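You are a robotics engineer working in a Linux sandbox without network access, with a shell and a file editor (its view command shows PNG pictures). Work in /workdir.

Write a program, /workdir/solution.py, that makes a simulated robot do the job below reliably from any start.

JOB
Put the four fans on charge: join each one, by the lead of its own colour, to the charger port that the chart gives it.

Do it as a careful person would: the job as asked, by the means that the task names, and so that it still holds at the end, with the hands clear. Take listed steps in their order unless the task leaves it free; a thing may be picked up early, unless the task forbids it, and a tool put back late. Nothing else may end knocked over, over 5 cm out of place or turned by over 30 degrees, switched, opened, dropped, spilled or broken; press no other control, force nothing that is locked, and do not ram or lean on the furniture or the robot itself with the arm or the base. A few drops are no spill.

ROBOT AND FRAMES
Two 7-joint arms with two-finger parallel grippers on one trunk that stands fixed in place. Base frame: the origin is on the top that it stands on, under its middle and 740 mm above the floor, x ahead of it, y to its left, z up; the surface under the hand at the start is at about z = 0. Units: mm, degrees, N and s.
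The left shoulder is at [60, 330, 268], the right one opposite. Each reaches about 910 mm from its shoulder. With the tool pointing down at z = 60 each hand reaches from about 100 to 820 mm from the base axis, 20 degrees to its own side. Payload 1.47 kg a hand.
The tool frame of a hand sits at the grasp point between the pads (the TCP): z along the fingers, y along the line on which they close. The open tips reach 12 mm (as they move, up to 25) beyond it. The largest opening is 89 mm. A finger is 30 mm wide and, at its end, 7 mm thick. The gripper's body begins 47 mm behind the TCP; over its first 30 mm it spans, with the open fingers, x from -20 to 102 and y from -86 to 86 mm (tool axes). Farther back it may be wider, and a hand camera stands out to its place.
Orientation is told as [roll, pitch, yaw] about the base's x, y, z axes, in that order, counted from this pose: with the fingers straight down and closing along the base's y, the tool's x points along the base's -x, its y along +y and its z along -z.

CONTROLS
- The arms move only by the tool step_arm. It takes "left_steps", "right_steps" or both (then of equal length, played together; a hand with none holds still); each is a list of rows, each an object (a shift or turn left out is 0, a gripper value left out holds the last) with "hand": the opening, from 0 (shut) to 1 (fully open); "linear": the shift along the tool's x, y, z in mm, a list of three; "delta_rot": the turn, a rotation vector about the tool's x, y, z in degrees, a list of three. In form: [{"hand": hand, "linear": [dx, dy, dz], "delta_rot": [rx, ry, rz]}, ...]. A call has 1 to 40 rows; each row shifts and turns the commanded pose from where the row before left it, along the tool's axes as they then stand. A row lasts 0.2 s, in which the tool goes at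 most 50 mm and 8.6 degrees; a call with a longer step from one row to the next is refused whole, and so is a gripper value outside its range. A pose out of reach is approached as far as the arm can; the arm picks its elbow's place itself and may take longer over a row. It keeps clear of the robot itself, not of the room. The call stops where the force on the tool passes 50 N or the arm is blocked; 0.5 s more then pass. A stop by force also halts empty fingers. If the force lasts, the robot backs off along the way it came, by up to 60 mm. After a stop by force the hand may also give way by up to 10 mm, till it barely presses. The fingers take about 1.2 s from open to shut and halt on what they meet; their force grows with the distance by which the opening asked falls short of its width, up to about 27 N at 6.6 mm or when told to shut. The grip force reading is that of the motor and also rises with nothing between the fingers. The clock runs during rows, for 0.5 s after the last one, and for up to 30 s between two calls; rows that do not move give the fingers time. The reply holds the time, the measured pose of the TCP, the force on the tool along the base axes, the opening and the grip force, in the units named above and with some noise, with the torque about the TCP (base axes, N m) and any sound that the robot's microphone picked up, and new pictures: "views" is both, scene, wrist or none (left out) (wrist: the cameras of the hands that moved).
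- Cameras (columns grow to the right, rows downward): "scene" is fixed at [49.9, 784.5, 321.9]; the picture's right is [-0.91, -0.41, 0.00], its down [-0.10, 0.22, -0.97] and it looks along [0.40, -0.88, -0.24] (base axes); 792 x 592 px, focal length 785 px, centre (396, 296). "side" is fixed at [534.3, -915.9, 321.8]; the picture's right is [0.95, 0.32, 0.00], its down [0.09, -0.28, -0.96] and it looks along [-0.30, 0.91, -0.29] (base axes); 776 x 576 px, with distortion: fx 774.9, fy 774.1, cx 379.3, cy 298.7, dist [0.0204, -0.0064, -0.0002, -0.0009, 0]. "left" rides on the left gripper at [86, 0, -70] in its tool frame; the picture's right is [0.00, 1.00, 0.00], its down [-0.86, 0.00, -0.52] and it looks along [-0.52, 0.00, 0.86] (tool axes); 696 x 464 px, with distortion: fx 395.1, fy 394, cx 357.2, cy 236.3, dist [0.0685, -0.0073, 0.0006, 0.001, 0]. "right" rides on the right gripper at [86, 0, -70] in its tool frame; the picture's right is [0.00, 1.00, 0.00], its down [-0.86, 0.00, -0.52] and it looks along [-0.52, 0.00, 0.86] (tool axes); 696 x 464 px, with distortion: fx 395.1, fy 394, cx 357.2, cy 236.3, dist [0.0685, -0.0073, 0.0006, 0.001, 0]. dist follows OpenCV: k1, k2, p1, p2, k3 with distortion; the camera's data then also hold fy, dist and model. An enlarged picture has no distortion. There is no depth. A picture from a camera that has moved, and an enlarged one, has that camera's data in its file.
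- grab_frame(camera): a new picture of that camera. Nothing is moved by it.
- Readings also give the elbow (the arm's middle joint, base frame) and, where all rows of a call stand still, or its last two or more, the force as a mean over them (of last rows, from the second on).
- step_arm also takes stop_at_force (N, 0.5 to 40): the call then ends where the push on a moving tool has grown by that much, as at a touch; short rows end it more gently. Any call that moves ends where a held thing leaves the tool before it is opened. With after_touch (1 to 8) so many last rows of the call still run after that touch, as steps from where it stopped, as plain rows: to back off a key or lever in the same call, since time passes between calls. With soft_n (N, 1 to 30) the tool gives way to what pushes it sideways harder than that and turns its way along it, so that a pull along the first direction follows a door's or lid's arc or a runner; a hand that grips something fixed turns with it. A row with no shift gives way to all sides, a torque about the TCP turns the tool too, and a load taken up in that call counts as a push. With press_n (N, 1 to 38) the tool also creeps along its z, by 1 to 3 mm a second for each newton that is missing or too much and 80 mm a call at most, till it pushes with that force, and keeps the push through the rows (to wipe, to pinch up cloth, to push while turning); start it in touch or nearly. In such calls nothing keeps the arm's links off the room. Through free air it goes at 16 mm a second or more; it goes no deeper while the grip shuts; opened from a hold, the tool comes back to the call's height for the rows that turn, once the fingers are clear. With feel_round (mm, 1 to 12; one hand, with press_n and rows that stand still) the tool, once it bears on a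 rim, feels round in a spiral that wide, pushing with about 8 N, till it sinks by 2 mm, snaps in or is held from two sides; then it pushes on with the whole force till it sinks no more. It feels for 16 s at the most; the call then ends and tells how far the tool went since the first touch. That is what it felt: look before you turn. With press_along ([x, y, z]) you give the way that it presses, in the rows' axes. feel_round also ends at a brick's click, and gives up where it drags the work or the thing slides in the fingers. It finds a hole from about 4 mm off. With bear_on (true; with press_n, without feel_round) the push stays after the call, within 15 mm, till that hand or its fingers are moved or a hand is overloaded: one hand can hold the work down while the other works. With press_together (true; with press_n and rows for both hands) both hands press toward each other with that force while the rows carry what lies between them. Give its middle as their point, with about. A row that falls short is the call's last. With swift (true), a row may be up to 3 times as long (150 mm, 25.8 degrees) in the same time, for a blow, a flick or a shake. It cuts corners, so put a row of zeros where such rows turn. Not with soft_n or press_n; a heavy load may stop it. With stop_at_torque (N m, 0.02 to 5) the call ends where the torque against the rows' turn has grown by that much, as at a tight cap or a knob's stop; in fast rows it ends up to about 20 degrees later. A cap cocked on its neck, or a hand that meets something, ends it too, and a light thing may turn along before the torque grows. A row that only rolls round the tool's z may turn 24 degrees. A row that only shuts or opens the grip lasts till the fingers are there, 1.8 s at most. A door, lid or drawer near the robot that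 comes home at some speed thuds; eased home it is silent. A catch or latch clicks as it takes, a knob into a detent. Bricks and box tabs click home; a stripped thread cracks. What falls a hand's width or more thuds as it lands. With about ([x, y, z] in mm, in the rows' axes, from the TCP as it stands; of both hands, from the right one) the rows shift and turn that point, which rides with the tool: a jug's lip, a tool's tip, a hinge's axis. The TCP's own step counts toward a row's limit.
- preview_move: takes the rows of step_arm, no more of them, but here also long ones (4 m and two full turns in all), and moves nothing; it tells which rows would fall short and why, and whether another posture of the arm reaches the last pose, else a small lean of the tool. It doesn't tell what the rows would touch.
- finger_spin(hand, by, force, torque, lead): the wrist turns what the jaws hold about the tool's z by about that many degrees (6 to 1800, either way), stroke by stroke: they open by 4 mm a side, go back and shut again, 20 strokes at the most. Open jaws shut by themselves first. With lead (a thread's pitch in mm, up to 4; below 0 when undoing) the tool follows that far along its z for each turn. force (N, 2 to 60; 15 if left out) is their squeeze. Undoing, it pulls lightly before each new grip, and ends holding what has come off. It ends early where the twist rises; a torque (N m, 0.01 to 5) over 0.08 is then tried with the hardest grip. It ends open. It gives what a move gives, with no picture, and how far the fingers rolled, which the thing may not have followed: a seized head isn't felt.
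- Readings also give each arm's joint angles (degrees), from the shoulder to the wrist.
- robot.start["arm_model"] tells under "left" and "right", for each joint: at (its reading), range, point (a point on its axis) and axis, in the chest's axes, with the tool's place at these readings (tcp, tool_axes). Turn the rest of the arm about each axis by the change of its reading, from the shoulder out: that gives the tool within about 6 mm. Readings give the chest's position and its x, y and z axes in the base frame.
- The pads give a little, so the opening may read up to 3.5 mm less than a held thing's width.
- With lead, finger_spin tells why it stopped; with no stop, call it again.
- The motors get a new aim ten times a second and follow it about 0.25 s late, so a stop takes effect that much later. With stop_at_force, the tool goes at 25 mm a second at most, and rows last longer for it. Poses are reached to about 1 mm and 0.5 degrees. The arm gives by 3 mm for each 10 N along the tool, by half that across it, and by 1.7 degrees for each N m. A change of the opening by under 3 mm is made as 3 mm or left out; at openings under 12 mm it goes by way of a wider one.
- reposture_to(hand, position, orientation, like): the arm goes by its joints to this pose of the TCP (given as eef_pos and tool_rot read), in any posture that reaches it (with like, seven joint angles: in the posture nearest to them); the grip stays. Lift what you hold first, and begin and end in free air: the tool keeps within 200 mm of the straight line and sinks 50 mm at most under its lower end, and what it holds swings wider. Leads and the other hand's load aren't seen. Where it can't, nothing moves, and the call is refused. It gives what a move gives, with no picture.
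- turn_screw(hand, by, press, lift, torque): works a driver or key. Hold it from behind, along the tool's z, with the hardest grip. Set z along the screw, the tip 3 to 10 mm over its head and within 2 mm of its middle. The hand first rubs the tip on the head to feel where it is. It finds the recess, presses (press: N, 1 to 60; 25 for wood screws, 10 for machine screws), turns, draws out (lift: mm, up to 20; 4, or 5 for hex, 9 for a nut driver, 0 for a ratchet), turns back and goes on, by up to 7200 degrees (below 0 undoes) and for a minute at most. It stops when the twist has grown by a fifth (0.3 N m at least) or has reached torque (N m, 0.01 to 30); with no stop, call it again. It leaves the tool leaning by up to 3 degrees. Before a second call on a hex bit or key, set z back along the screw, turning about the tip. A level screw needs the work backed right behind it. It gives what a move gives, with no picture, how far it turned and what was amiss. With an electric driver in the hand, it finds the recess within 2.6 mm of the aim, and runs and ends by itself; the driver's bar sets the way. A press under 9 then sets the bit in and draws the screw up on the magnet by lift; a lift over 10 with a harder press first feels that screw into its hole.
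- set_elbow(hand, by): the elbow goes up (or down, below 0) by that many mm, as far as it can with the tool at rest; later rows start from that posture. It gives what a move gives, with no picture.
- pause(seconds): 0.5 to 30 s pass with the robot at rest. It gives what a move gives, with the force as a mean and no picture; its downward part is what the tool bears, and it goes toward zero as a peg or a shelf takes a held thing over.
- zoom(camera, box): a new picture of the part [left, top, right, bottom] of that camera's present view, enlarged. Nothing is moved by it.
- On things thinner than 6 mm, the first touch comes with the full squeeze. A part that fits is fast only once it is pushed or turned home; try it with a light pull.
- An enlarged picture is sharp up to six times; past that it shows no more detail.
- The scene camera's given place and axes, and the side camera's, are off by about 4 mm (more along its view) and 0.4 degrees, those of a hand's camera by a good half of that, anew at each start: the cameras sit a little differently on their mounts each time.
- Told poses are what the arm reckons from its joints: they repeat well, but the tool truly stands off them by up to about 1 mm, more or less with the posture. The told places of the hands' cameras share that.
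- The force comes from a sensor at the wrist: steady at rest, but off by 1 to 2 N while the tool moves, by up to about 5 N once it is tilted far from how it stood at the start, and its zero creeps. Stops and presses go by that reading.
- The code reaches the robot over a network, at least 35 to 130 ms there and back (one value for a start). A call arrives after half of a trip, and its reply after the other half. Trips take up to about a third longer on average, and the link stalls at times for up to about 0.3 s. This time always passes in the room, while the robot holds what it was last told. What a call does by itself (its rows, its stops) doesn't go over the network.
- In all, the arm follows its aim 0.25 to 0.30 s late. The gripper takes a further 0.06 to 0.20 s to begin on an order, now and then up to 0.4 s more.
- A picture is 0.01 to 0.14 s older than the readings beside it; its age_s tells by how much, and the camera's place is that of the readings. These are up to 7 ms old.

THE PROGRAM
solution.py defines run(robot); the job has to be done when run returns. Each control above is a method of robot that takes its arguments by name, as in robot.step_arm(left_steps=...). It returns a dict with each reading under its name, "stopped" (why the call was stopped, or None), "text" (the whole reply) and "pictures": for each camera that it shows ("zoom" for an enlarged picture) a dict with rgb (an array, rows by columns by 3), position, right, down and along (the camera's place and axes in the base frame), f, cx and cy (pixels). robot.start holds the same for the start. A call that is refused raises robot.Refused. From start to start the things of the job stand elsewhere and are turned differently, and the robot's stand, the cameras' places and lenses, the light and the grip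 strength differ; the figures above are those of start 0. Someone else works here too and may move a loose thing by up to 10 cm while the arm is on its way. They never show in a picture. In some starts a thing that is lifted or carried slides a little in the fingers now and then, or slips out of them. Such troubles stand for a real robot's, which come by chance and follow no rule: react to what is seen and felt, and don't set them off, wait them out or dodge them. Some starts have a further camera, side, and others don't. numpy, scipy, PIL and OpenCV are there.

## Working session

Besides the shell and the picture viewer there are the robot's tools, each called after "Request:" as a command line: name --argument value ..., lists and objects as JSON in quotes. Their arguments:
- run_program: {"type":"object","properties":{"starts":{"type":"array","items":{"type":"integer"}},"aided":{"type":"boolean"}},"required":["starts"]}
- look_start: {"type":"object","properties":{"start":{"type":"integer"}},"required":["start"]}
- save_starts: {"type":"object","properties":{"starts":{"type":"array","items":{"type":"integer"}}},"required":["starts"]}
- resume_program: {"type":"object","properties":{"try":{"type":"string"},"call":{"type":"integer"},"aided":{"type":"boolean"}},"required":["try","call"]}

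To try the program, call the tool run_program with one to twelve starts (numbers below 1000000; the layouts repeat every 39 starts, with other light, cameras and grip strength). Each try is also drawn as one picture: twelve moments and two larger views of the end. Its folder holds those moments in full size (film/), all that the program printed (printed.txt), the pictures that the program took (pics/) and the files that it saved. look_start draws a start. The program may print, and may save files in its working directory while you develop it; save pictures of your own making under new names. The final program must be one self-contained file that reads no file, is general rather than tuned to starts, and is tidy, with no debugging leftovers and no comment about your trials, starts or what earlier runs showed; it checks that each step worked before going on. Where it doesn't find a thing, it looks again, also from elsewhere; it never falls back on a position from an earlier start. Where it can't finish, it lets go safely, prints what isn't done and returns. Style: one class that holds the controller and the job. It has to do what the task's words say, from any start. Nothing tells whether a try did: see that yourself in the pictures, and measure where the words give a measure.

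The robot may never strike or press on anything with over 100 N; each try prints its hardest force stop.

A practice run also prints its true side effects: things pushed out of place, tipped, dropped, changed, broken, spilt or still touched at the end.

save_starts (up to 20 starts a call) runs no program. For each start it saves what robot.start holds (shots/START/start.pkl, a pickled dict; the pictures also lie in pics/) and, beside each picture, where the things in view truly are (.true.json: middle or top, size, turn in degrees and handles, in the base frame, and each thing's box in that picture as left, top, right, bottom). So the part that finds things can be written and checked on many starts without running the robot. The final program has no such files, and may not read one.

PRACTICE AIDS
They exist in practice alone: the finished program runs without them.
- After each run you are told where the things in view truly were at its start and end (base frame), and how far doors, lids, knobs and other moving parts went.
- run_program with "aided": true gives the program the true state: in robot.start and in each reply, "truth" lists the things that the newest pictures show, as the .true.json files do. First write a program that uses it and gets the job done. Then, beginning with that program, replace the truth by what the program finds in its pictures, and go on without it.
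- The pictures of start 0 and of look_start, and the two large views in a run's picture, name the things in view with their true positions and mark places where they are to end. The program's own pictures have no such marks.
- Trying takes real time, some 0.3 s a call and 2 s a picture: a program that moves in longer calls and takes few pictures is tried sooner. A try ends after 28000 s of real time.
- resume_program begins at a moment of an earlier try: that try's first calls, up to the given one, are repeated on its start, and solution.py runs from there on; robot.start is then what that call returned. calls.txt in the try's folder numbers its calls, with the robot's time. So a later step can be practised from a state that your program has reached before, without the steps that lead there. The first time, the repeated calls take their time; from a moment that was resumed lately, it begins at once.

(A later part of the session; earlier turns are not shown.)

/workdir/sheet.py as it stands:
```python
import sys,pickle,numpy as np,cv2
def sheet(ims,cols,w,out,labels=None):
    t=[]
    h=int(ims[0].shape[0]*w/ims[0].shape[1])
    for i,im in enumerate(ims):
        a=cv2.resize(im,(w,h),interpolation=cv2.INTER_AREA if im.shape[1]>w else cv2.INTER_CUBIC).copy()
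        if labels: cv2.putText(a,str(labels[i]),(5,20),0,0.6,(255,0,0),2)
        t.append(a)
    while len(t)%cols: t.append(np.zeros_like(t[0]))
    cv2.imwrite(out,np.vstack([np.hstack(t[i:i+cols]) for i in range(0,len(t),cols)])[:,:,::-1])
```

Request:
run_program --starts '[861830,9044,563098,869472,5893,145301,111850,51797,149041,371383,627357,441430]' --aided false

```text
start 861830: the program ran to its end; ended at 1023 s after 739 calls; force stops 0; side effects: none; picture: runs/038_start861830/film.png
truly, at the start (base frame, mm): pink charging lead middle [291.0, 273.0, 2.0]; large pink plug middle [187.0, 355.0, 5.0], turned -118.0 degrees; small pink plug middle [166.0, 312.0, 5.0], turned -118.0 degrees; teal charging lead middle [378.0, 128.0, 19.0]; large teal plug middle [268.0, 193.0, 5.0], turned -106.0 degrees; small teal plug middle [256.0, 146.0, 5.0], turned -106.0 degrees; yellow charging lead middle [282.0, -258.0, 2.0]; large yellow plug middle [162.0, -209.0, 5.0], turned -63.0 degrees; small yellow plug middle [185.0, -251.0, 5.0], turned -63.0 degrees; blue charging lead middle [454.0, -374.0, 2.0]; large blue plug middle [326.0, -409.0, 5.0], turned -64.0 degrees; small blue plug middle [348.0, -452.0, 5.0], turned -64.0 degrees; blue hand fan middle [442.0, -209.0, 31.0], turned -90.0 degrees; yellow hand fan middle [442.0, -103.0, 31.0], turned -90.0 degrees; pink hand fan middle [442.0, 109.0, 31.0], turned -90.0 degrees; teal hand fan middle [442.0, 3.0, 31.0], turned -90.0 degrees
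truly, at the end (base frame, mm): pink charging lead middle [353.0, 113.0, 53.0]; large pink plug middle [272.0, 4.0, 45.0], turned -91.0 degrees; small pink plug middle [431.0, 110.0, 58.0], turned -90.0 degrees; teal charging lead middle [389.0, 35.0, 51.0]; large teal plug middle [273.0, 40.0, 45.0], turned 90.0 degrees; small teal plug middle [431.0, 4.0, 58.0], turned -90.0 degrees; yellow charging lead middle [359.0, -130.0, 54.0]; large yellow plug middle [271.0, -140.0, 45.0], turned 90.0 degrees; small yellow plug middle [431.0, -104.0, 58.0], turned -90.0 degrees; blue charging lead middle [371.0, -133.0, 76.0]; large blue plug middle [273.0, -66.0, 45.0], turned -90.0 degrees; small blue plug middle [430.0, -209.0, 58.0], turned 90.0 degrees
All four fans are on charge.

start 9044: the program ran to its end; ended at 940 s after 659 calls; force stops 0; side effects: none; picture: runs/038_start9044/film.png
truly, at the start (base frame, mm): pink charging lead middle [500.0, 375.0, 2.0]; large pink plug middle [368.0, 383.0, 5.0], turned -83.0 degrees; small pink plug middle [374.0, 336.0, 5.0], turned -83.0 degrees; teal charging lead middle [348.0, 257.0, 2.0]; large teal plug middle [221.0, 222.0, 5.0], turned -64.0 degrees; small teal plug middle [243.0, 179.0, 5.0], turned -64.0 degrees; yellow charging lead middle [277.0, -204.0, 2.0]; large yellow plug middle [158.0, -151.0, 5.0], turned -66.0 degrees; small yellow plug middle [179.0, -194.0, 5.0], turned -65.0 degrees; blue charging lead middle [438.0, -380.0, 2.0]; large blue plug middle [306.0, -369.0, 5.0], turned -84.0 degrees; small blue plug middle [312.0, -417.0, 5.0], turned -84.0 degrees; blue hand fan middle [442.0, -159.0, 31.0], turned -90.0 degrees; yellow hand fan middle [442.0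, -53.0, 31.0], turned -90.0 degrees; pink hand fan middle [442.0, 159.0, 31.0], turned -90.0 degrees; teal hand fan middle [442.0, 53.0, 31.0], turned -90.0 degrees
truly, at the end (base frame, mm): pink charging lead middle [379.0, 123.0, 69.0]; large pink plug middle [272.0, 54.0, 45.0], turned -89.0 degrees; small pink plug middle [431.0, 158.0, 58.0], turned 90.0 degrees; teal charging lead middle [392.0, 139.0, 61.0]; large teal plug middle [273.0, 90.0, 45.0], turned -90.0 degrees; small teal plug middle [432.0, 54.0, 58.0], turned -89.0 degrees; yellow charging lead middle [332.0, -72.0, 54.0]; large yellow plug middle [271.0, -90.0, 46.0], turned 90.0 degrees; small yellow plug middle [431.0, -53.0, 58.0], turned 90.0 degrees; blue charging lead middle [345.0, -42.0, 70.0]; large blue plug middle [271.0, -18.0, 45.0], turned -90.0 degrees; small blue plug middle [431.0, -159.0, 58.0], turned 90.0 degrees
All four fans are on charge.

start 563098: the program ran to its end; ended at 1943 s after 1199 calls; force stops 0; side effects: none; picture: runs/038_start563098/film.png
truly, at the start (base frame, mm): pink charging lead middle [327.0, 310.0, 2.0]; large pink plug middle [224.0, 393.0, 5.0], turned -118.0 degrees; small pink plug middle [202.0, 350.0, 5.0], turned -118.0 degrees; teal charging lead middle [275.0, 216.0, 2.0]; large teal plug middle [171.0, 282.0, 5.0], turned -128.0 degrees; small teal plug middle [143.0, 244.0, 5.0], turned -128.0 degrees; yellow charging lead middle [92.0, -207.0, 2.0]; large yellow plug middle [-38.0, -182.0, 5.0], turned -55.0 degrees; small yellow plug middle [-9.0, -221.0, 5.0], turned -55.0 degrees; blue charging lead middle [347.0, -484.0, 2.0]; large blue plug middle [236.0, -410.0, 5.0], turned -113.0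 degrees; small blue plug middle [219.0, -455.0, 5.0], turned -113.0 degrees; port chart middle [515.0, -28.0, 133.0], turned -91.0 degrees; pink hand fan middle [292.0, 109.0, 31.0], turned -90.0 degrees; teal hand fan middle [292.0, 3.0, 31.0], turned -90.0 degrees; blue hand fan middle [292.0, -209.0, 31.0], turned -90.0 degrees
truly, at the end (base frame, mm): pink charging lead middle [206.0, 24.0, 65.0]; large pink plug middle [122.0, 4.0, 45.0], turned 91.0 degrees; small pink plug middle [281.0, 107.0, 59.0], turned 93.0 degrees; teal charging lead middle [235.0, 49.0, 68.0]; large teal plug middle [122.0, 39.0, 45.0], turned 91.0 degrees; small teal plug middle [281.0, 3.0, 58.0], turned 90.0 degrees; yellow charging lead middle [182.0, -73.0, 81.0]; large yellow plug middle [122.0, -141.0, 45.0], turned -91.0 degrees; small yellow plug middle [267.0, -95.0, 70.0], turned 89.0 degrees; blue charging lead middle [188.0, -160.0, 51.0]; large blue plug middle [122.0, -68.0, 45.0], turned 91.0 degrees; small blue plug middle [280.0, -209.0, 58.0], turned 93.0 degrees; blue hand fan middle [290.0, -209.0, 31.0], turned -90.0 degrees
All four fans are on charge.

start 869472: the program ran to its end; ended at 2121 s after 1375 calls; force stops 0; side effects: none; picture: runs/038_start869472/film.png
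truly, at the start (base frame, mm): pink charging lead middle [301.0, 536.0, 2.0]; large pink plug middle [178.0, 486.0, 5.0], turned -57.0 degrees; small pink plug middle [205.0, 446.0, 5.0], turned -57.0 degrees; teal charging lead middle [383.0, 307.0, 2.0]; large teal plug middle [255.0, 340.0, 5.0], turned -94.0 degrees; small teal plug middle [253.0, 292.0, 5.0], turned -94.0 degrees; yellow charging lead middle [304.0, -313.0, 3.0]; large yellow plug middle [192.0, -241.0, 5.0], turned -108.0 degrees; small yellow plug middle [176.0, -287.0, 5.0], turned -110.0 degrees; blue charging lead middle [304.0, -320.0, 3.0]; large blue plug middle [178.0, -346.0, 5.0], turned -78.0 degrees; small blue plug middle [191.0, -389.0, 5.0], turned -73.0 degrees; pink hand fan middle [442.0, 209.0, 31.0], turned -90.0 degrees; teal hand fan middle [442.0, 103.0, 31.0], turned -90.0 degrees; blue hand fan middle [442.0, -109.0, 31.0], turned -90.0 degrees; yellow hand fan middle [442.0, -3.0, 31.0], turned -90.0 degrees
truly, at the end (base frame, mm): pink charging lead middle [377.0, 89.0, 56.0]; large pink plug middle [272.0, 103.0, 45.0], turned 90.0 degrees; small pink plug middle [430.0, 209.0, 58.0], turned 91.0 degrees; teal charging lead middle [404.0, 133.0, 79.0]; large teal plug middle [272.0, 140.0, 45.0], turned -90.0 degrees; small teal plug middle [430.0, 103.0, 58.0], turned 90.0 degrees; yellow charging lead middle [370.0, -44.0, 48.0]; large yellow plug middle [272.0, -40.0, 45.0], turned 89.0 degrees; small yellow plug middle [432.0, -3.0, 58.0], turned -91.0 degrees; blue charging lead middle [350.0, 13.0, 64.0]; large blue plug middle [272.0, 32.0, 45.0], turned 90.0 degrees; small blue plug middle [431.0, -109.0, 58.0], turned 90.0 degrees
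All four fans are on charge.

start 5893: the program ran to its end; ended at 1442 s after 931 calls; force stops 0; side effects: none; picture: runs/038_start5893/film.png
truly, at the start (base frame, mm): pink charging lead middle [392.0, 456.0, 2.0]; large pink plug middle [260.0, 452.0, 5.0], turned -78.0 degrees; small pink plug middle [271.0, 405.0, 5.0], turned -78.0 degrees; teal charging lead middle [432.0, 341.0, 2.0]; large teal plug middle [300.0, 353.0, 5.0], turned -85.0 degrees; small teal plug middle [306.0, 305.0, 5.0], turned -85.0 degrees; yellow charging lead middle [368.0, -194.0, 2.0]; large yellow plug middle [249.0, -133.0, 5.0], turned -74.0 degrees; small yellow plug middle [263.0, -179.0, 5.0], turned -74.0 degrees; blue charging lead middle [345.0, -342.0, 2.0]; large blue plug middle [213.0, -351.0, 5.0], turned -75.0 degrees; small blue plug middle [226.0, -397.0, 5.0], turned -75.0 degrees; blue hand fan middle [442.0, -109.0, 31.0], turned -90.0 degrees; yellow hand fan middle [442.0, -3.0, 31.0], turned -90.0 degrees; pink hand fan middle [442.0, 209.0, 31.0], turned -90.0 degrees; teal hand fan middle [442.0, 103.0, 31.0], turned -90.0 degrees
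truly, at the end (base frame, mm): pink charging lead middle [349.0, 106.0, 63.0]; large pink plug middle [272.0, 104.0, 46.0], turned 90.0 degrees; small pink plug middle [431.0, 208.0, 58.0], turned 90.0 degrees; teal charging lead middle [397.0, 162.0, 73.0]; large teal plug middle [273.0, 139.0, 45.0], turned 90.0 degrees; small teal plug middle [431.0, 104.0, 58.0], turned -89.0 degrees; yellow charging lead middle [384.0, -77.0, 66.0]; large yellow plug middle [272.0, -41.0, 46.0], turned -90.0 degrees; small yellow plug middle [432.0, -4.0, 58.0], turned -92.0 degrees; blue charging lead middle [340.0, -57.0, 61.0]; large blue plug middle [272.0, 32.0, 46.0], turned 90.0 degrees; small blue plug middle [430.0, -109.0, 58.0], turned -91.0 degrees
All four fans are on charge.

start 145301: the program ran to its end; ended at 940 s after 674 calls; force stops 0; side effects: none; picture: runs/038_start145301/film.png
truly, at the start (base frame, mm): pink charging lead middle [372.0, 448.0, 2.0]; large pink plug middle [244.0, 484.0, 5.0], turned -95.0 degrees; small pink plug middle [241.0, 436.0, 5.0], turned -95.0 degrees; teal charging lead middle [345.0, 323.0, 2.0]; large teal plug middle [219.0, 345.0, 5.0], turned -98.0 degrees; small teal plug middle [213.0, 297.0, 5.0], turned -98.0 degrees; yellow charging lead middle [444.0, -223.0, 2.0]; large yellow plug middle [311.0, -217.0, 5.0], turned -82.0 degrees; small yellow plug middle [319.0, -264.0, 5.0], turned -82.0 degrees; blue charging lead middle [301.0, -299.0, 2.0]; large blue plug middle [209.0, -203.0, 5.0], turned -125.0 degrees; small blue plug middle [183.0, -244.0, 5.0], turned -125.0 degrees; blue hand fan middle [442.0, -109.0, 31.0], turned -90.0 degrees; yellow hand fan middle [442.0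, -3.0, 31.0], turned -90.0 degrees; pink hand fan middle [442.0, 209.0, 31.0], turned -90.0 degrees; teal hand fan middle [442.0, 103.0, 31.0], turned -90.0 degrees
truly, at the end (base frame, mm): pink charging lead middle [378.0, 94.0, 62.0]; large pink plug middle [272.0, 104.0, 46.0], turned 90.0 degrees; small pink plug middle [430.0, 209.0, 58.0], turned 91.0 degrees; teal charging lead middle [376.0, 171.0, 67.0]; large teal plug middle [272.0, 139.0, 45.0], turned 90.0 degrees; small teal plug middle [431.0, 104.0, 59.0], turned -90.0 degrees; yellow charging lead middle [350.0, -16.0, 54.0]; large yellow plug middle [272.0, -40.0, 45.0], turned 91.0 degrees; small yellow plug middle [431.0, -3.0, 58.0], turned 91.0 degrees; blue charging lead middle [364.0, -43.0, 60.0]; large blue plug middle [272.0, 32.0, 45.0], turned 90.0 degrees; small blue plug middle [431.0, -109.0, 58.0], turned -91.0 degrees
All four fans are on charge.

start 111850: the program ran to its end; ended at 1423 s after 925 calls; force stops 0; side effects: none; picture: runs/038_start111850/film.png
truly, at the start (base frame, mm): pink charging lead middle [251.0, 455.0, 2.0]; large pink plug middle [120.0, 474.0, 5.0], turned -88.0 degrees; small pink plug middle [123.0, 426.0, 5.0], turned -88.0 degrees; teal charging lead middle [268.0, 276.0, 2.0]; large teal plug middle [155.0, 285.0, 5.0], turned -111.0 degrees; small teal plug middle [139.0, 240.0, 5.0], turned -111.0 degrees; yellow charging lead middle [357.0, -188.0, 2.0]; large yellow plug middle [235.0, -141.0, 5.0], turned -61.0 degrees; small yellow plug middle [260.0, -182.0, 5.0], turned -61.0 degrees; blue charging lead middle [334.0, -327.0, 2.0]; large blue plug middle [203.0, -306.0, 5.0], turned -89.0 degrees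; small blue plug middle [206.0, -354.0, 5.0], turned -89.0 degrees; blue hand fan middle [442.0, -109.0, 31.0], turned -90.0 degrees; yellow hand fan middle [442.0, -3.0, 31.0], turned -90.0 degrees; pink hand fan middle [442.0, 209.0, 31.0], turned -90.0 degrees; teal hand fan middle [442.0, 103.0, 31.0], turned -90.0 degrees
truly, at the end (base frame, mm): pink charging lead middle [380.0, 94.0, 54.0]; large pink plug middle [272.0, 104.0, 45.0], turned 91.0 degrees; small pink plug middle [432.0, 210.0, 58.0], turned 91.0 degrees; teal charging lead middle [353.0, 141.0, 54.0]; large teal plug middle [272.0, 140.0, 45.0], turned 90.0 degrees; small teal plug middle [431.0, 103.0, 58.0], turned -90.0 degrees; yellow charging lead middle [347.0, 47.0, 53.0]; large yellow plug middle [272.0, -40.0, 45.0], turned 90.0 degrees; small yellow plug middle [431.0, -4.0, 58.0], turned 91.0 degrees; blue charging lead middle [360.0, -26.0, 55.0]; large blue plug middle [272.0, 31.0, 45.0], turned 89.0 degrees; small blue plug middle [431.0, -109.0, 58.0], turned -93.0 degrees
All four fans are on charge.

start 51797: the program ran to its end; ended at 2317 s after 1598 calls; force stops 0; side effects: none; picture: runs/038_start51797/film.png
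truly, at the start (base frame, mm): pink charging lead middle [424.0, 292.0, 3.0]; large pink plug middle [295.0, 322.0, 5.0], turned -94.0 degrees; small pink plug middle [294.0, 275.0, 5.0], turned -87.0 degrees; teal charging lead middle [364.0, 227.0, 2.0]; large teal plug middle [236.0, 188.0, 5.0], turned -63.0 degrees; small teal plug middle [261.0, 147.0, 5.0], turned -63.0 degrees; yellow charging lead middle [330.0, -389.0, 3.0]; large yellow plug middle [220.0, -322.0, 5.0], turned -107.0 degrees; small yellow plug middle [198.0, -365.0, 5.0], turned -105.0 degrees; blue charging lead middle [331.0, -438.0, 3.0]; large blue plug middle [196.0, -450.0, 5.0], turned -80.0 degrees; small blue plug middle [217.0, -494.0, 5.0], turned -76.0 degrees; teal hand fan middle [392.0, -47.0, 31.0], turned -90.0 degrees; port chart middle [612.0, -125.0, 133.0], turned -91.0 degrees; pink hand fan middle [392.0, 59.0, 31.0], turned -90.0 degrees; yellow hand fan middle [392.0, -153.0, 31.0], turned -90.0 degrees
truly, at the end (base frame, mm): pink charging lead middle [291.0, -11.0, 45.0]; large pink plug middle [222.0, -47.0, 45.0], turned 89.0 degrees; small pink plug middle [381.0, 59.0, 58.0], turned -89.0 degrees; teal charging lead middle [344.0, 12.0, 72.0]; large teal plug middle [222.0, -10.0, 45.0], turned 90.0 degrees; small teal plug middle [382.0, -46.0, 58.0], turned -89.0 degrees; yellow charging lead middle [322.0, -178.0, 60.0]; large yellow plug middle [222.0, -190.0, 46.0], turned -91.0 degrees; small yellow plug middle [380.0, -152.0, 58.0], turned 89.0 degrees; blue charging lead middle [276.0, -208.0, 46.0]; large blue plug middle [222.0, -119.0, 45.0], turned -90.0 degrees; small blue plug middle [382.0, -259.0, 58.0], turned 90.0 degrees; blue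 hand fan middle [391.0, -259.0, 31.0], turned -90.0 degrees
All four fans are on charge.

start 149041: the program ran to its end; ended at 1130 s after 831 calls; force stops 0; side effects: none; picture: runs/038_start149041/film.png
truly, at the start (base frame, mm): pink charging lead middle [284.0, 249.0, 3.0]; large pink plug middle [156.0, 285.0, 5.0], turned -95.0 degrees; small pink plug middle [153.0, 237.0, 5.0], turned -94.0 degrees; teal charging lead middle [276.0, 202.0, 3.0]; large teal plug middle [146.0, 164.0, 5.0], turned -66.0 degrees; small teal plug middle [173.0, 123.0, 5.0], turned -67.0 degrees; yellow charging lead middle [351.0, -323.0, 3.0]; large yellow plug middle [251.0, -235.0, 5.0], turned -123.0 degrees; small yellow plug middle [229.0, -276.0, 5.0], turned -115.0 degrees; blue charging lead middle [318.0, -376.0, 3.0]; large blue plug middle [186.0, -395.0, 5.0], turned -72.0 degrees; small blue plug middle [204.0, -439.0, 5.0], turned -72.0 degrees; pink hand fan middle [442.0, 109.0, 31.0], turned -90.0 degrees; teal hand fan middle [442.0, 3.0, 31.0], turned -90.0 degrees; port chart middle [663.0, -54.0, 133.0], turned -89.0 degrees; yellow hand fan middle [442.0, -103.0, 31.0], turned -90.0 degrees
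truly, at the end (base frame, mm): pink charging lead middle [349.0, 102.0, 61.0]; large pink plug middle [271.0, 4.0, 45.0], turned -91.0 degrees; small pink plug middle [431.0, 109.0, 58.0], turned -90.0 degrees; teal charging lead middle [385.0, 92.0, 56.0]; large teal plug middle [272.0, 40.0, 46.0], turned -90.0 degrees; small teal plug middle [432.0, 4.0, 58.0], turned -89.0 degrees; yellow charging lead middle [339.0, -153.0, 49.0]; large yellow plug middle [271.0, -140.0, 45.0], turned 90.0 degrees; small yellow plug middle [431.0, -104.0, 58.0], turned -92.0 degrees; blue charging lead middle [310.0, -125.0, 55.0]; large blue plug middle [272.0, -68.0, 45.0], turned 89.0 degrees; small blue plug middle [431.0, -210.0, 58.0], turned -90.0 degrees
All four fans are on charge.

start 371383: the program ran to its end; ended at 1028 s after 771 calls; force stops 0; side effects: none; picture: runs/038_start371383/film.png
truly, at the start (base frame, mm): pink charging lead middle [282.0, 291.0, 2.0]; large pink plug middle [184.0, 295.0, 5.0], turned -124.0 degrees; small pink plug middle [159.0, 255.0, 5.0], turned -124.0 degrees; teal charging lead middle [347.0, 266.0, 2.0]; large teal plug middle [223.0, 220.0, 5.0], turned -59.0 degrees; small teal plug middle [248.0, 179.0, 5.0], turned -59.0 degrees; yellow charging lead middle [375.0, -250.0, 2.0]; large yellow plug middle [239.0, -259.0, 5.0], turned -56.0 degrees; small yellow plug middle [267.0, -298.0, 5.0], turned -56.0 degrees; blue charging lead middle [475.0, -361.0, 2.0]; large blue plug middle [349.0, -401.0, 5.0], turned -62.0 degrees; small blue plug middle [373.0, -443.0, 5.0], turned -62.0 degrees; blue hand fan middle [442.0, -159.0, 31.0], turned -90.0 degrees; pink hand fan middle [442.0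, 159.0, 31.0], turned -90.0 degrees; teal hand fan middle [442.0, 53.0, 31.0], turned -90.0 degrees; yellow hand fan middle [442.0, -53.0, 31.0], turned -90.0 degrees
truly, at the end (base frame, mm): pink charging lead middle [337.0, 162.0, 57.0]; large pink plug middle [272.0, 54.0, 45.0], turned -91.0 degrees; small pink plug middle [432.0, 160.0, 58.0], turned -90.0 degrees; teal charging lead middle [389.0, 140.0, 60.0]; large teal plug middle [273.0, 90.0, 45.0], turned -90.0 degrees; small teal plug middle [431.0, 54.0, 58.0], turned -90.0 degrees; yellow charging lead middle [322.0, -1.0, 65.0]; large yellow plug middle [272.0, -90.0, 45.0], turned 90.0 degrees; small yellow plug middle [430.0, -54.0, 58.0], turned 91.0 degrees; blue charging lead middle [294.0, -88.0, 65.0]; large blue plug middle [272.0, -18.0, 45.0], turned 90.0 degrees; small blue plug middle [432.0, -159.0, 58.0], turned 90.0 degrees
All four fans are on charge.

start 627357: the program ran to its end; ended at 1106 s after 751 calls; force stops 0; side effects: none; picture: runs/038_start627357/film.png
truly, at the start (base frame, mm): pink charging lead middle [349.0, 504.0, 2.0]; large pink plug middle [218.0, 487.0, 5.0], turned -72.0 degrees; small pink plug middle [233.0, 441.0, 5.0], turned -72.0 degrees; teal charging lead middle [343.0, 351.0, 2.0]; large teal plug middle [211.0, 335.0, 5.0], turned -73.0 degrees; small teal plug middle [227.0, 290.0, 5.0], turned -73.0 degrees; yellow charging lead middle [499.0, -245.0, 2.0]; large yellow plug middle [366.0, -239.0, 5.0], turned -82.0 degrees; small yellow plug middle [374.0, -287.0, 5.0], turned -82.0 degrees; blue charging lead middle [260.0, -259.0, 2.0]; large blue plug middle [146.0, -191.0, 5.0], turned -111.0 degrees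; small blue plug middle [131.0, -236.0, 5.0], turned -111.0 degrees; blue hand fan middle [442.0, -109.0, 31.0], turned -90.0 degrees; yellow hand fan middle [442.0, -3.0, 31.0], turned -90.0 degrees; pink hand fan middle [442.0, 209.0, 31.0], turned -90.0 degrees; teal hand fan middle [442.0, 103.0, 31.0], turned -90.0 degrees
truly, at the end (base frame, mm): pink charging lead middle [381.0, 93.0, 61.0]; large pink plug middle [272.0, 104.0, 45.0], turned 91.0 degrees; small pink plug middle [432.0, 209.0, 58.0], turned 92.0 degrees; teal charging lead middle [385.0, 166.0, 69.0]; large teal plug middle [273.0, 140.0, 45.0], turned 90.0 degrees; small teal plug middle [431.0, 103.0, 58.0], turned -88.0 degrees; yellow charging lead middle [382.0, -4.0, 53.0]; large yellow plug middle [272.0, -40.0, 45.0], turned -91.0 degrees; small yellow plug middle [431.0, -4.0, 58.0], turned 91.0 degrees; blue charging lead middle [366.0, -31.0, 57.0]; large blue plug middle [272.0, 32.0, 45.0], turned 89.0 degrees; small blue plug middle [432.0, -110.0, 58.0], turned -90.0 degrees
All four fans are on charge.

start 441430: the program ran to its end; ended at 978 s after 700 calls; force stops 0; side effects: none; picture: runs/038_start441430/film.png
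truly, at the start (base frame, mm): pink charging lead middle [381.0, 513.0, 2.0]; large pink plug middle [265.0, 449.0, 5.0], turned -51.0 degrees; small pink plug middle [296.0, 413.0, 5.0], turned -51.0 degrees; teal charging lead middle [498.0, 334.0, 2.0]; large teal plug middle [375.0, 376.0, 5.0], turned -105.0 degrees; small teal plug middle [364.0, 330.0, 5.0], turned -105.0 degrees; yellow charging lead middle [248.0, -181.0, 2.0]; large yellow plug middle [113.0, -181.0, 5.0], turned -52.0 degrees; small yellow plug middle [143.0, -218.0, 5.0], turned -52.0 degrees; blue charging lead middle [340.0, -311.0, 2.0]; large blue plug middle [212.0, -277.0, 5.0], turned -94.0 degrees; small blue plug middle [209.0, -325.0, 5.0], turned -94.0 degrees; blue hand fan middle [442.0, -109.0, 31.0], turned -90.0 degrees; yellow hand fan middle [442.0, -3.0, 31.0], turned -90.0 degrees; pink hand fan middle [442.0, 209.0, 31.0], turned -90.0 degrees; teal hand fan middle [442.0, 103.0, 31.0], turned -90.0 degrees
truly, at the end (base frame, mm): pink charging lead middle [352.0, 106.0, 65.0]; large pink plug middle [272.0, 104.0, 46.0], turned 90.0 degrees; small pink plug middle [430.0, 209.0, 58.0], turned 89.0 degrees; teal charging lead middle [384.0, 148.0, 68.0]; large teal plug middle [272.0, 140.0, 45.0], turned 90.0 degrees; small teal plug middle [430.0, 103.0, 58.0], turned 90.0 degrees; yellow charging lead middle [364.0, -7.0, 57.0]; large yellow plug middle [272.0, -41.0, 45.0], turned 89.0 degrees; small yellow plug middle [431.0, -3.0, 58.0], turned -90.0 degrees; blue charging lead middle [370.0, -36.0, 62.0]; large blue plug middle [272.0, 32.0, 45.0], turned 89.0 degrees; small blue plug middle [431.0, -110.0, 59.0], turned -91.0 degrees
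All four fans are on charge.
```

```bash
cd /workdir && cmp solution.py final_v11.py && echo same && ls runs/038_start563098 && ls runs/038_start563098/pics | tail -20 && cat runs/038_start563098/printed.txt | tail -20 && tail -30 runs/038_start563098/calls.txt
```

```text
same
calls.txt
film
film.png
pics
printed.txt
solution.py
937_zoom.json
937_zoom.png
953_right.json
953_right.png
959_zoom.json
959_zoom.png
963_zoom.json
963_zoom.png
974_zoom.json
974_zoom.png
980_zoom.json
980_zoom.png
983_zoom.json
983_zoom.png
986_zoom.json
986_zoom.png
989_zoom.json
989_zoom.png
994_zoom.json
994_zoom.png
All four fans are on charge.
1152 1912.8 s pause
1153 1912.8 s zoom
1154 1914.0 s pause
1155 1914.1 s zoom
1156 1915.8 s pause
1157 1915.9 s zoom
1158 1918.5 s reposture_to
1159 1919.8 s reposture_to
1160 1923.4 s reposture_to
1161 1925.5 s reposture_to
1162 1926.6 s pause
1163 1926.7 s grab_frame
1164 1929.7 s pause
1165 1929.8 s zoom
1166 1931.6 s pause
1167 1931.7 s zoom
1168 1932.8 s pause
1169 1932.9 s zoom
1170 1934.2 s pause
1171 1934.3 s zoom
1172 1935.5 s pause
1173 1935.5 s zoom
1174 1936.7 s pause
1175 1936.8 s zoom
1176 1938.1 s pause
1177 1938.2 s zoom
1178 1939.4 s pause
1179 1939.5 s zoom
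1180 1941.6 s reposture_to
1181 1942.9 s reposture_to
```

View /workdir/runs/038_start563098/film.png

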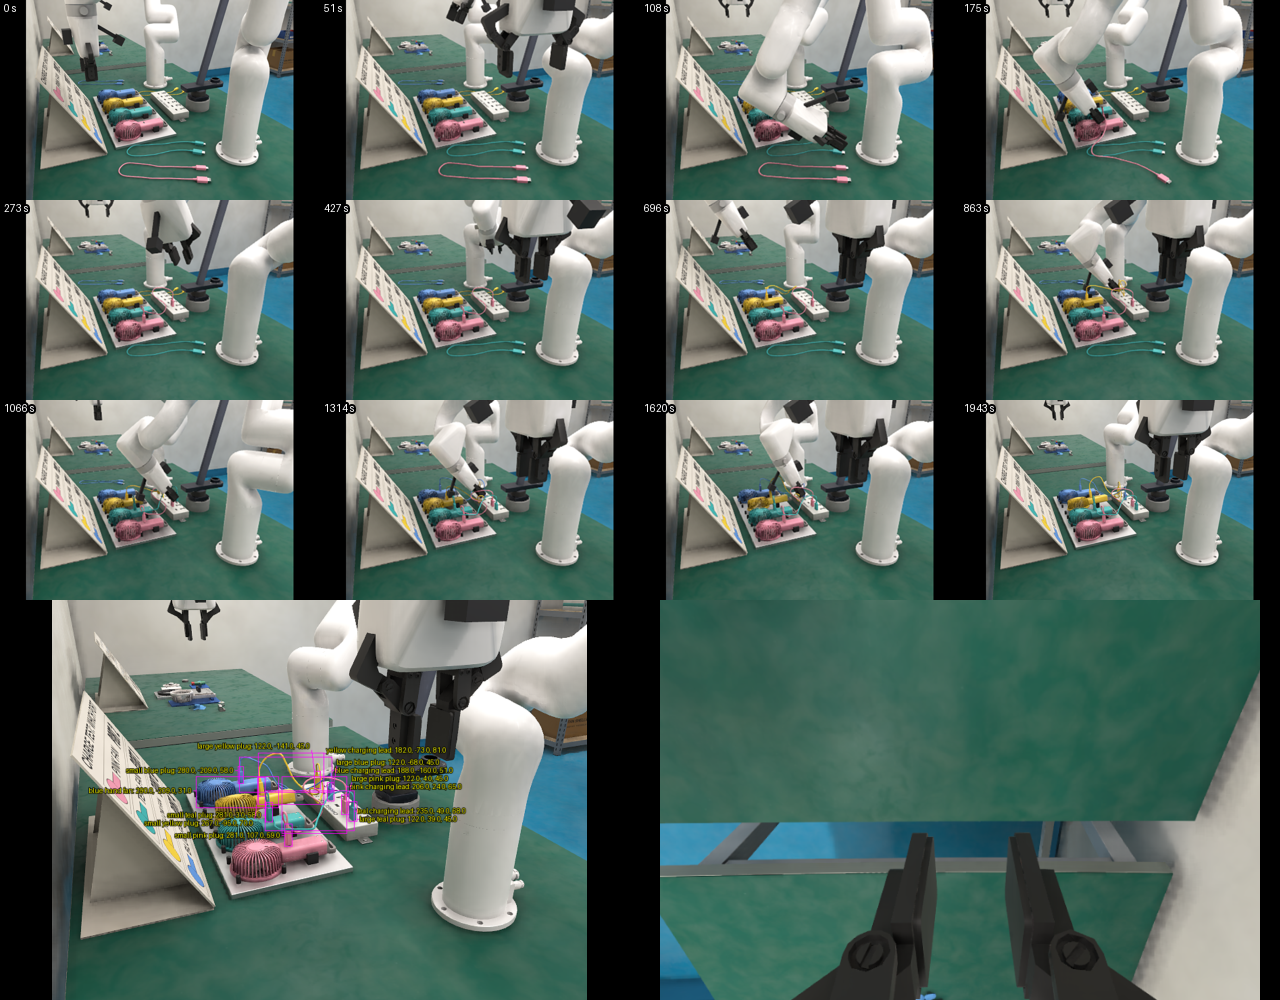

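```bash
cd /workdir && ls runs/038_start563098/film; ls runs/038_start563098/pics | grep png | sort -n | tail -22; python - <<'E'
import glob,os,numpy as np
from PIL import Image
from sheet import sheet
fs=sorted(glob.glob('runs/038_start563098/pics/*.png'),key=lambda f:int(os.path.basename(f).split('_')[0]))[-12:]
sheet([np.array(Image.open(f).convert('RGB')) for f in fs],4,420,'v/o.png',[os.path.basename(f) for f in fs])
fs=sorted(glob.glob('runs/038_start563098/film/*.png'))
print(fs)
E
```

```text
00_0s.png
01_51s.png
02_108s.png
03_175s.png
04_273s.png
05_427s.png
06_696s.png
07_863s.png
08_1066s.png
09_1314s.png
10_1620s.png
11_1943s.png
1180_zoom.png
1183_zoom.png
1186_zoom.png
1198_zoom.png
1227_left.png
1229_zoom.png
1231_zoom.png
1233_zoom.png
1235_zoom.png
1237_zoom.png
1239_zoom.png
1241_zoom.png
1243_zoom.png
1249_right.png
1251_zoom.png
1253_zoom.png
1255_zoom.png
1257_zoom.png
1259_zoom.png
1261_zoom.png
1263_zoom.png
1265_zoom.png
['runs/038_start563098/film/00_0s.png', 'runs/038_start563098/film/01_51s.png', 'runs/038_start563098/film/02_108s.png', 'runs/038_start563098/film/03_175s.png', 'runs/038_start563098/film/04_273s.png', 'runs/038_start563098/film/05_427s.png', 'runs/038_start563098/film/06_696s.png', 'runs/038_start563098/film/07_863s.png', 'runs/038_start563098/film/08_1066s.png', 'runs/038_start563098/film/09_1314s.png', 'runs/038_start563098/film/10_1620s.png', 'runs/038_start563098/film/11_1943s.png']
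```

View /workdir/v/o.png

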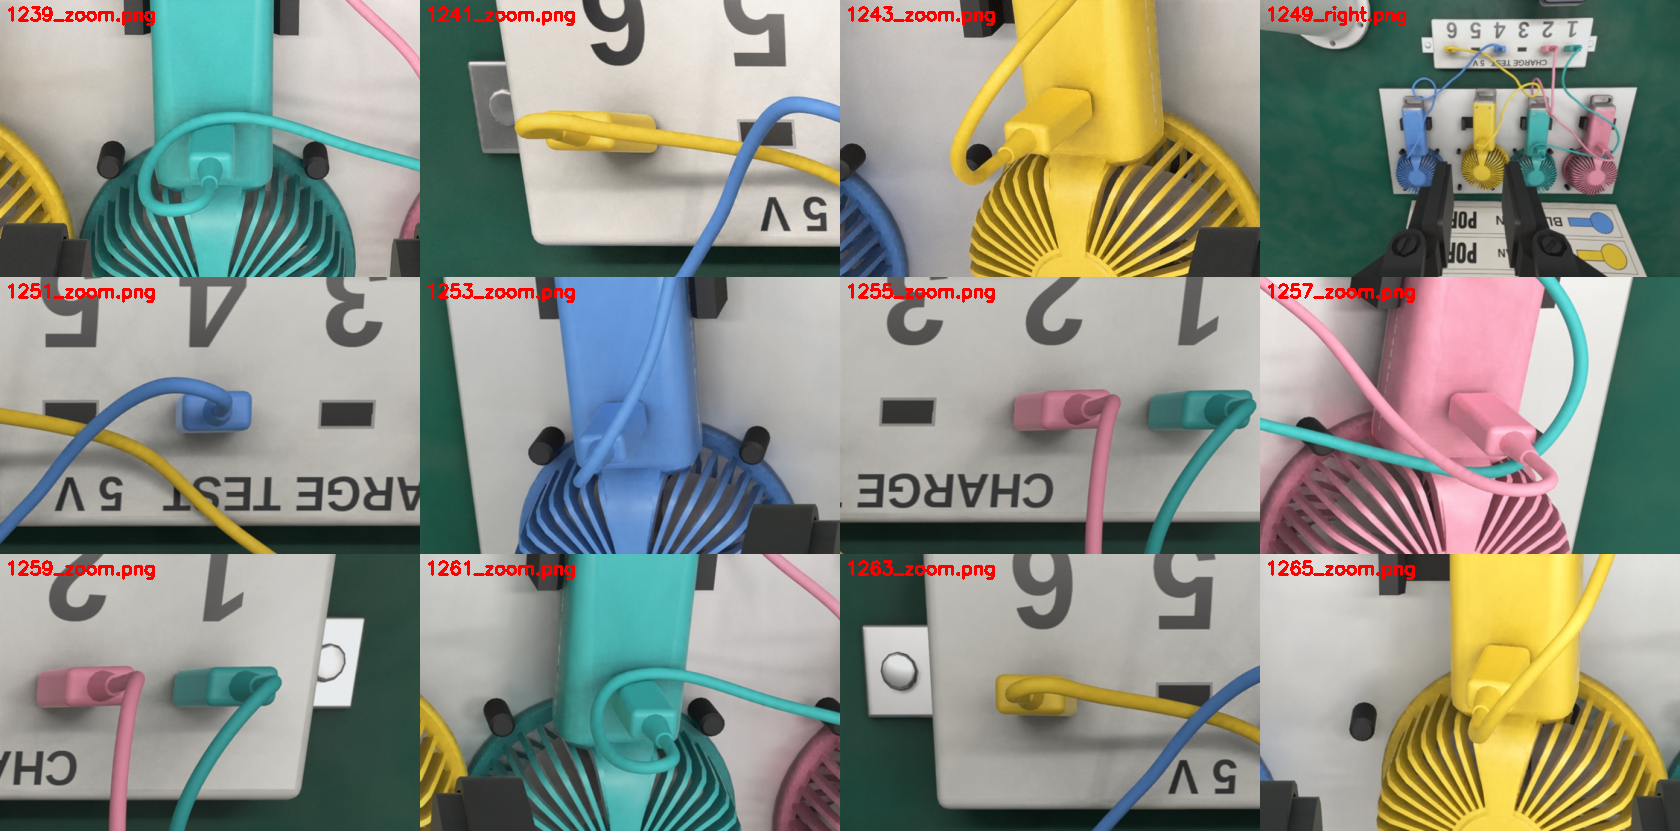

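```bash
cd /workdir && python - <<'E'
import glob,os,numpy as np,cv2
from PIL import Image
from sheet import sheet
d='runs/038_start563098/'
ims=[];lab=[]
for f in sorted(glob.glob(d+'film/*.png'))[5:]:
    a=np.array(Image.open(f).convert('RGB'));h,w=a.shape[:2]
    ims.append(cv2.resize(a[int(.35*h):int(.8*h),int(.2*w):int(.65*w)],None,fx=2,fy=2,interpolation=cv2.INTER_CUBIC));lab.append(os.path.basename(f))
for n in ['1227_left.png','1249_right.png']:
    a=np.array(Image.open(d+'pics/'+n).convert('RGB'));h,w=a.shape[:2]
    ims.append(cv2.resize(a[0:int(.8*h),int(.2*w):int(.95*w)],None,fx=2,fy=2,interpolation=cv2.INTER_CUBIC));lab.append(n)
sheet(ims,3,600,'v/o.png',lab)
E
for s in 861830 9044 563098 869472 5893 145301 111850 51797 149041 371383 627357 441430; do echo $s $(wc -l < runs/038_start$s/calls.txt) $(tail -1 runs/038_start$s/calls.txt) "|" $(cat runs/038_start$s/printed.txt); done; head -30 runs/038_start563098/calls.txt; cut -d' ' -f4- runs/038_start563098/calls.txt | sort | uniq -c | sort -rn | head
```

```text
861830 739 739 1023.1 s reposture_to | All four fans are on charge.
9044 659 659 939.7 s reposture_to | All four fans are on charge.
563098 1181 1181 1942.9 s reposture_to | All four fans are on charge.
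869472 1375 1375 2121.1 s reposture_to | All four fans are on charge.
5893 931 931 1441.5 s reposture_to | All four fans are on charge.
145301 674 674 939.8 s reposture_to | All four fans are on charge.
111850 924 924 1422.9 s reposture_to | All four fans are on charge.
51797 1595 1595 2317.2 s reposture_to | All four fans are on charge.
149041 831 831 1130.3 s reposture_to | All four fans are on charge.
371383 771 771 1028.0 s reposture_to | All four fans are on charge.
627357 751 751 1106.4 s reposture_to | All four fans are on charge.
441430 700 700 977.6 s reposture_to | All four fans are on charge.
1 2.3 s reposture_to
2 4.1 s reposture_to
3 5.3 s reposture_to
4 6.4 s pause
5 6.5 s grab_frame
6 8.7 s reposture_to
7 9.6 s reposture_to
8 11.9 s reposture_to
9 13.0 s pause
10 13.1 s grab_frame
11 16.1 s reposture_to
12 18.1 s reposture_to
13 19.0 s reposture_to
14 20.1 s pause
15 20.2 s grab_frame
16 26.3 s reposture_to
17 27.4 s reposture_to
18 29.4 s reposture_to
19 31.2 s reposture_to
20 32.2 s pause
21 32.3 s grab_frame
22 36.4 s reposture_to
23 37.5 s reposture_to
24 39.8 s reposture_to
25 41.1 s reposture_to
26 42.2 s pause
27 42.3 s grab_frame
28 45.5 s reposture_to
29 46.6 s reposture_to
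30 48.9 s reposture_to
    699 step_arm
    168 reposture_to
    157 pause
    125 zoom
     32 grab_frame
```

View /workdir/v/o.png

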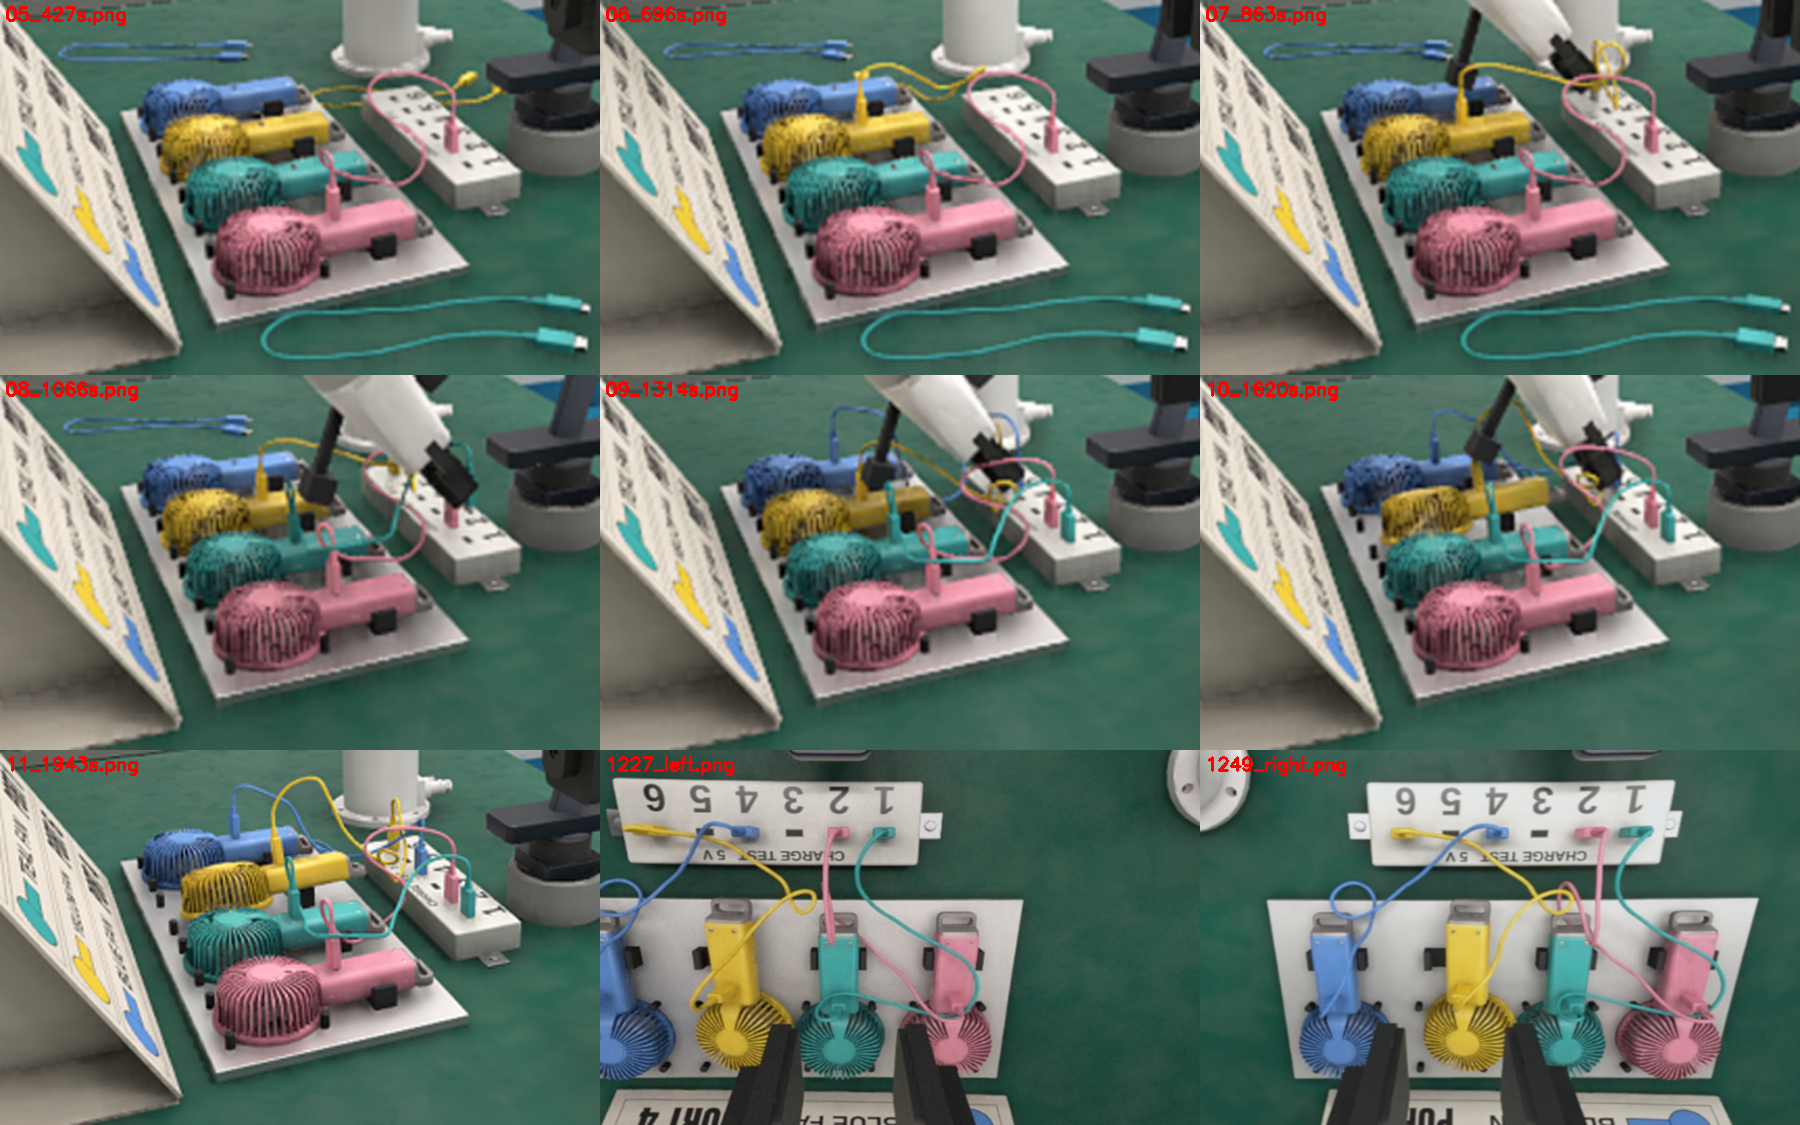

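```bash
cd /workdir && python - <<'E'
import glob,os,numpy as np,cv2
from PIL import Image
from sheet import sheet
def num(f): return int(os.path.basename(f).split('_')[0])
ims=[];lab=[]
for s in [861830,9044,563098,869472,5893,145301,111850,51797,149041,371383,627357,441430]:
    d=f'runs/038_start{s}/'
    fs=sorted([f for f in glob.glob(d+'pics/*.png') if 'zoom' not in f],key=num)
    ims.append(np.array(Image.open(fs[-1]).convert('RGB')));lab.append(f'{s} {os.path.basename(fs[-1])}')
sheet(ims,3,640,'v/o.png',lab)
for s in [869472,51797]:
    d=f'runs/038_start{s}/'
    fs=sorted([f for f in glob.glob(d+'pics/*.png') if 'zoom' not in f],key=num)
    print(s,len(fs))
    fs=fs[-24:]
    sheet([np.array(Image.open(f).convert('RGB')) for f in fs],5,390,f'v/o{s}.png',[os.path.basename(f) for f in fs])
E
```

```text
869472 56
51797 49
```

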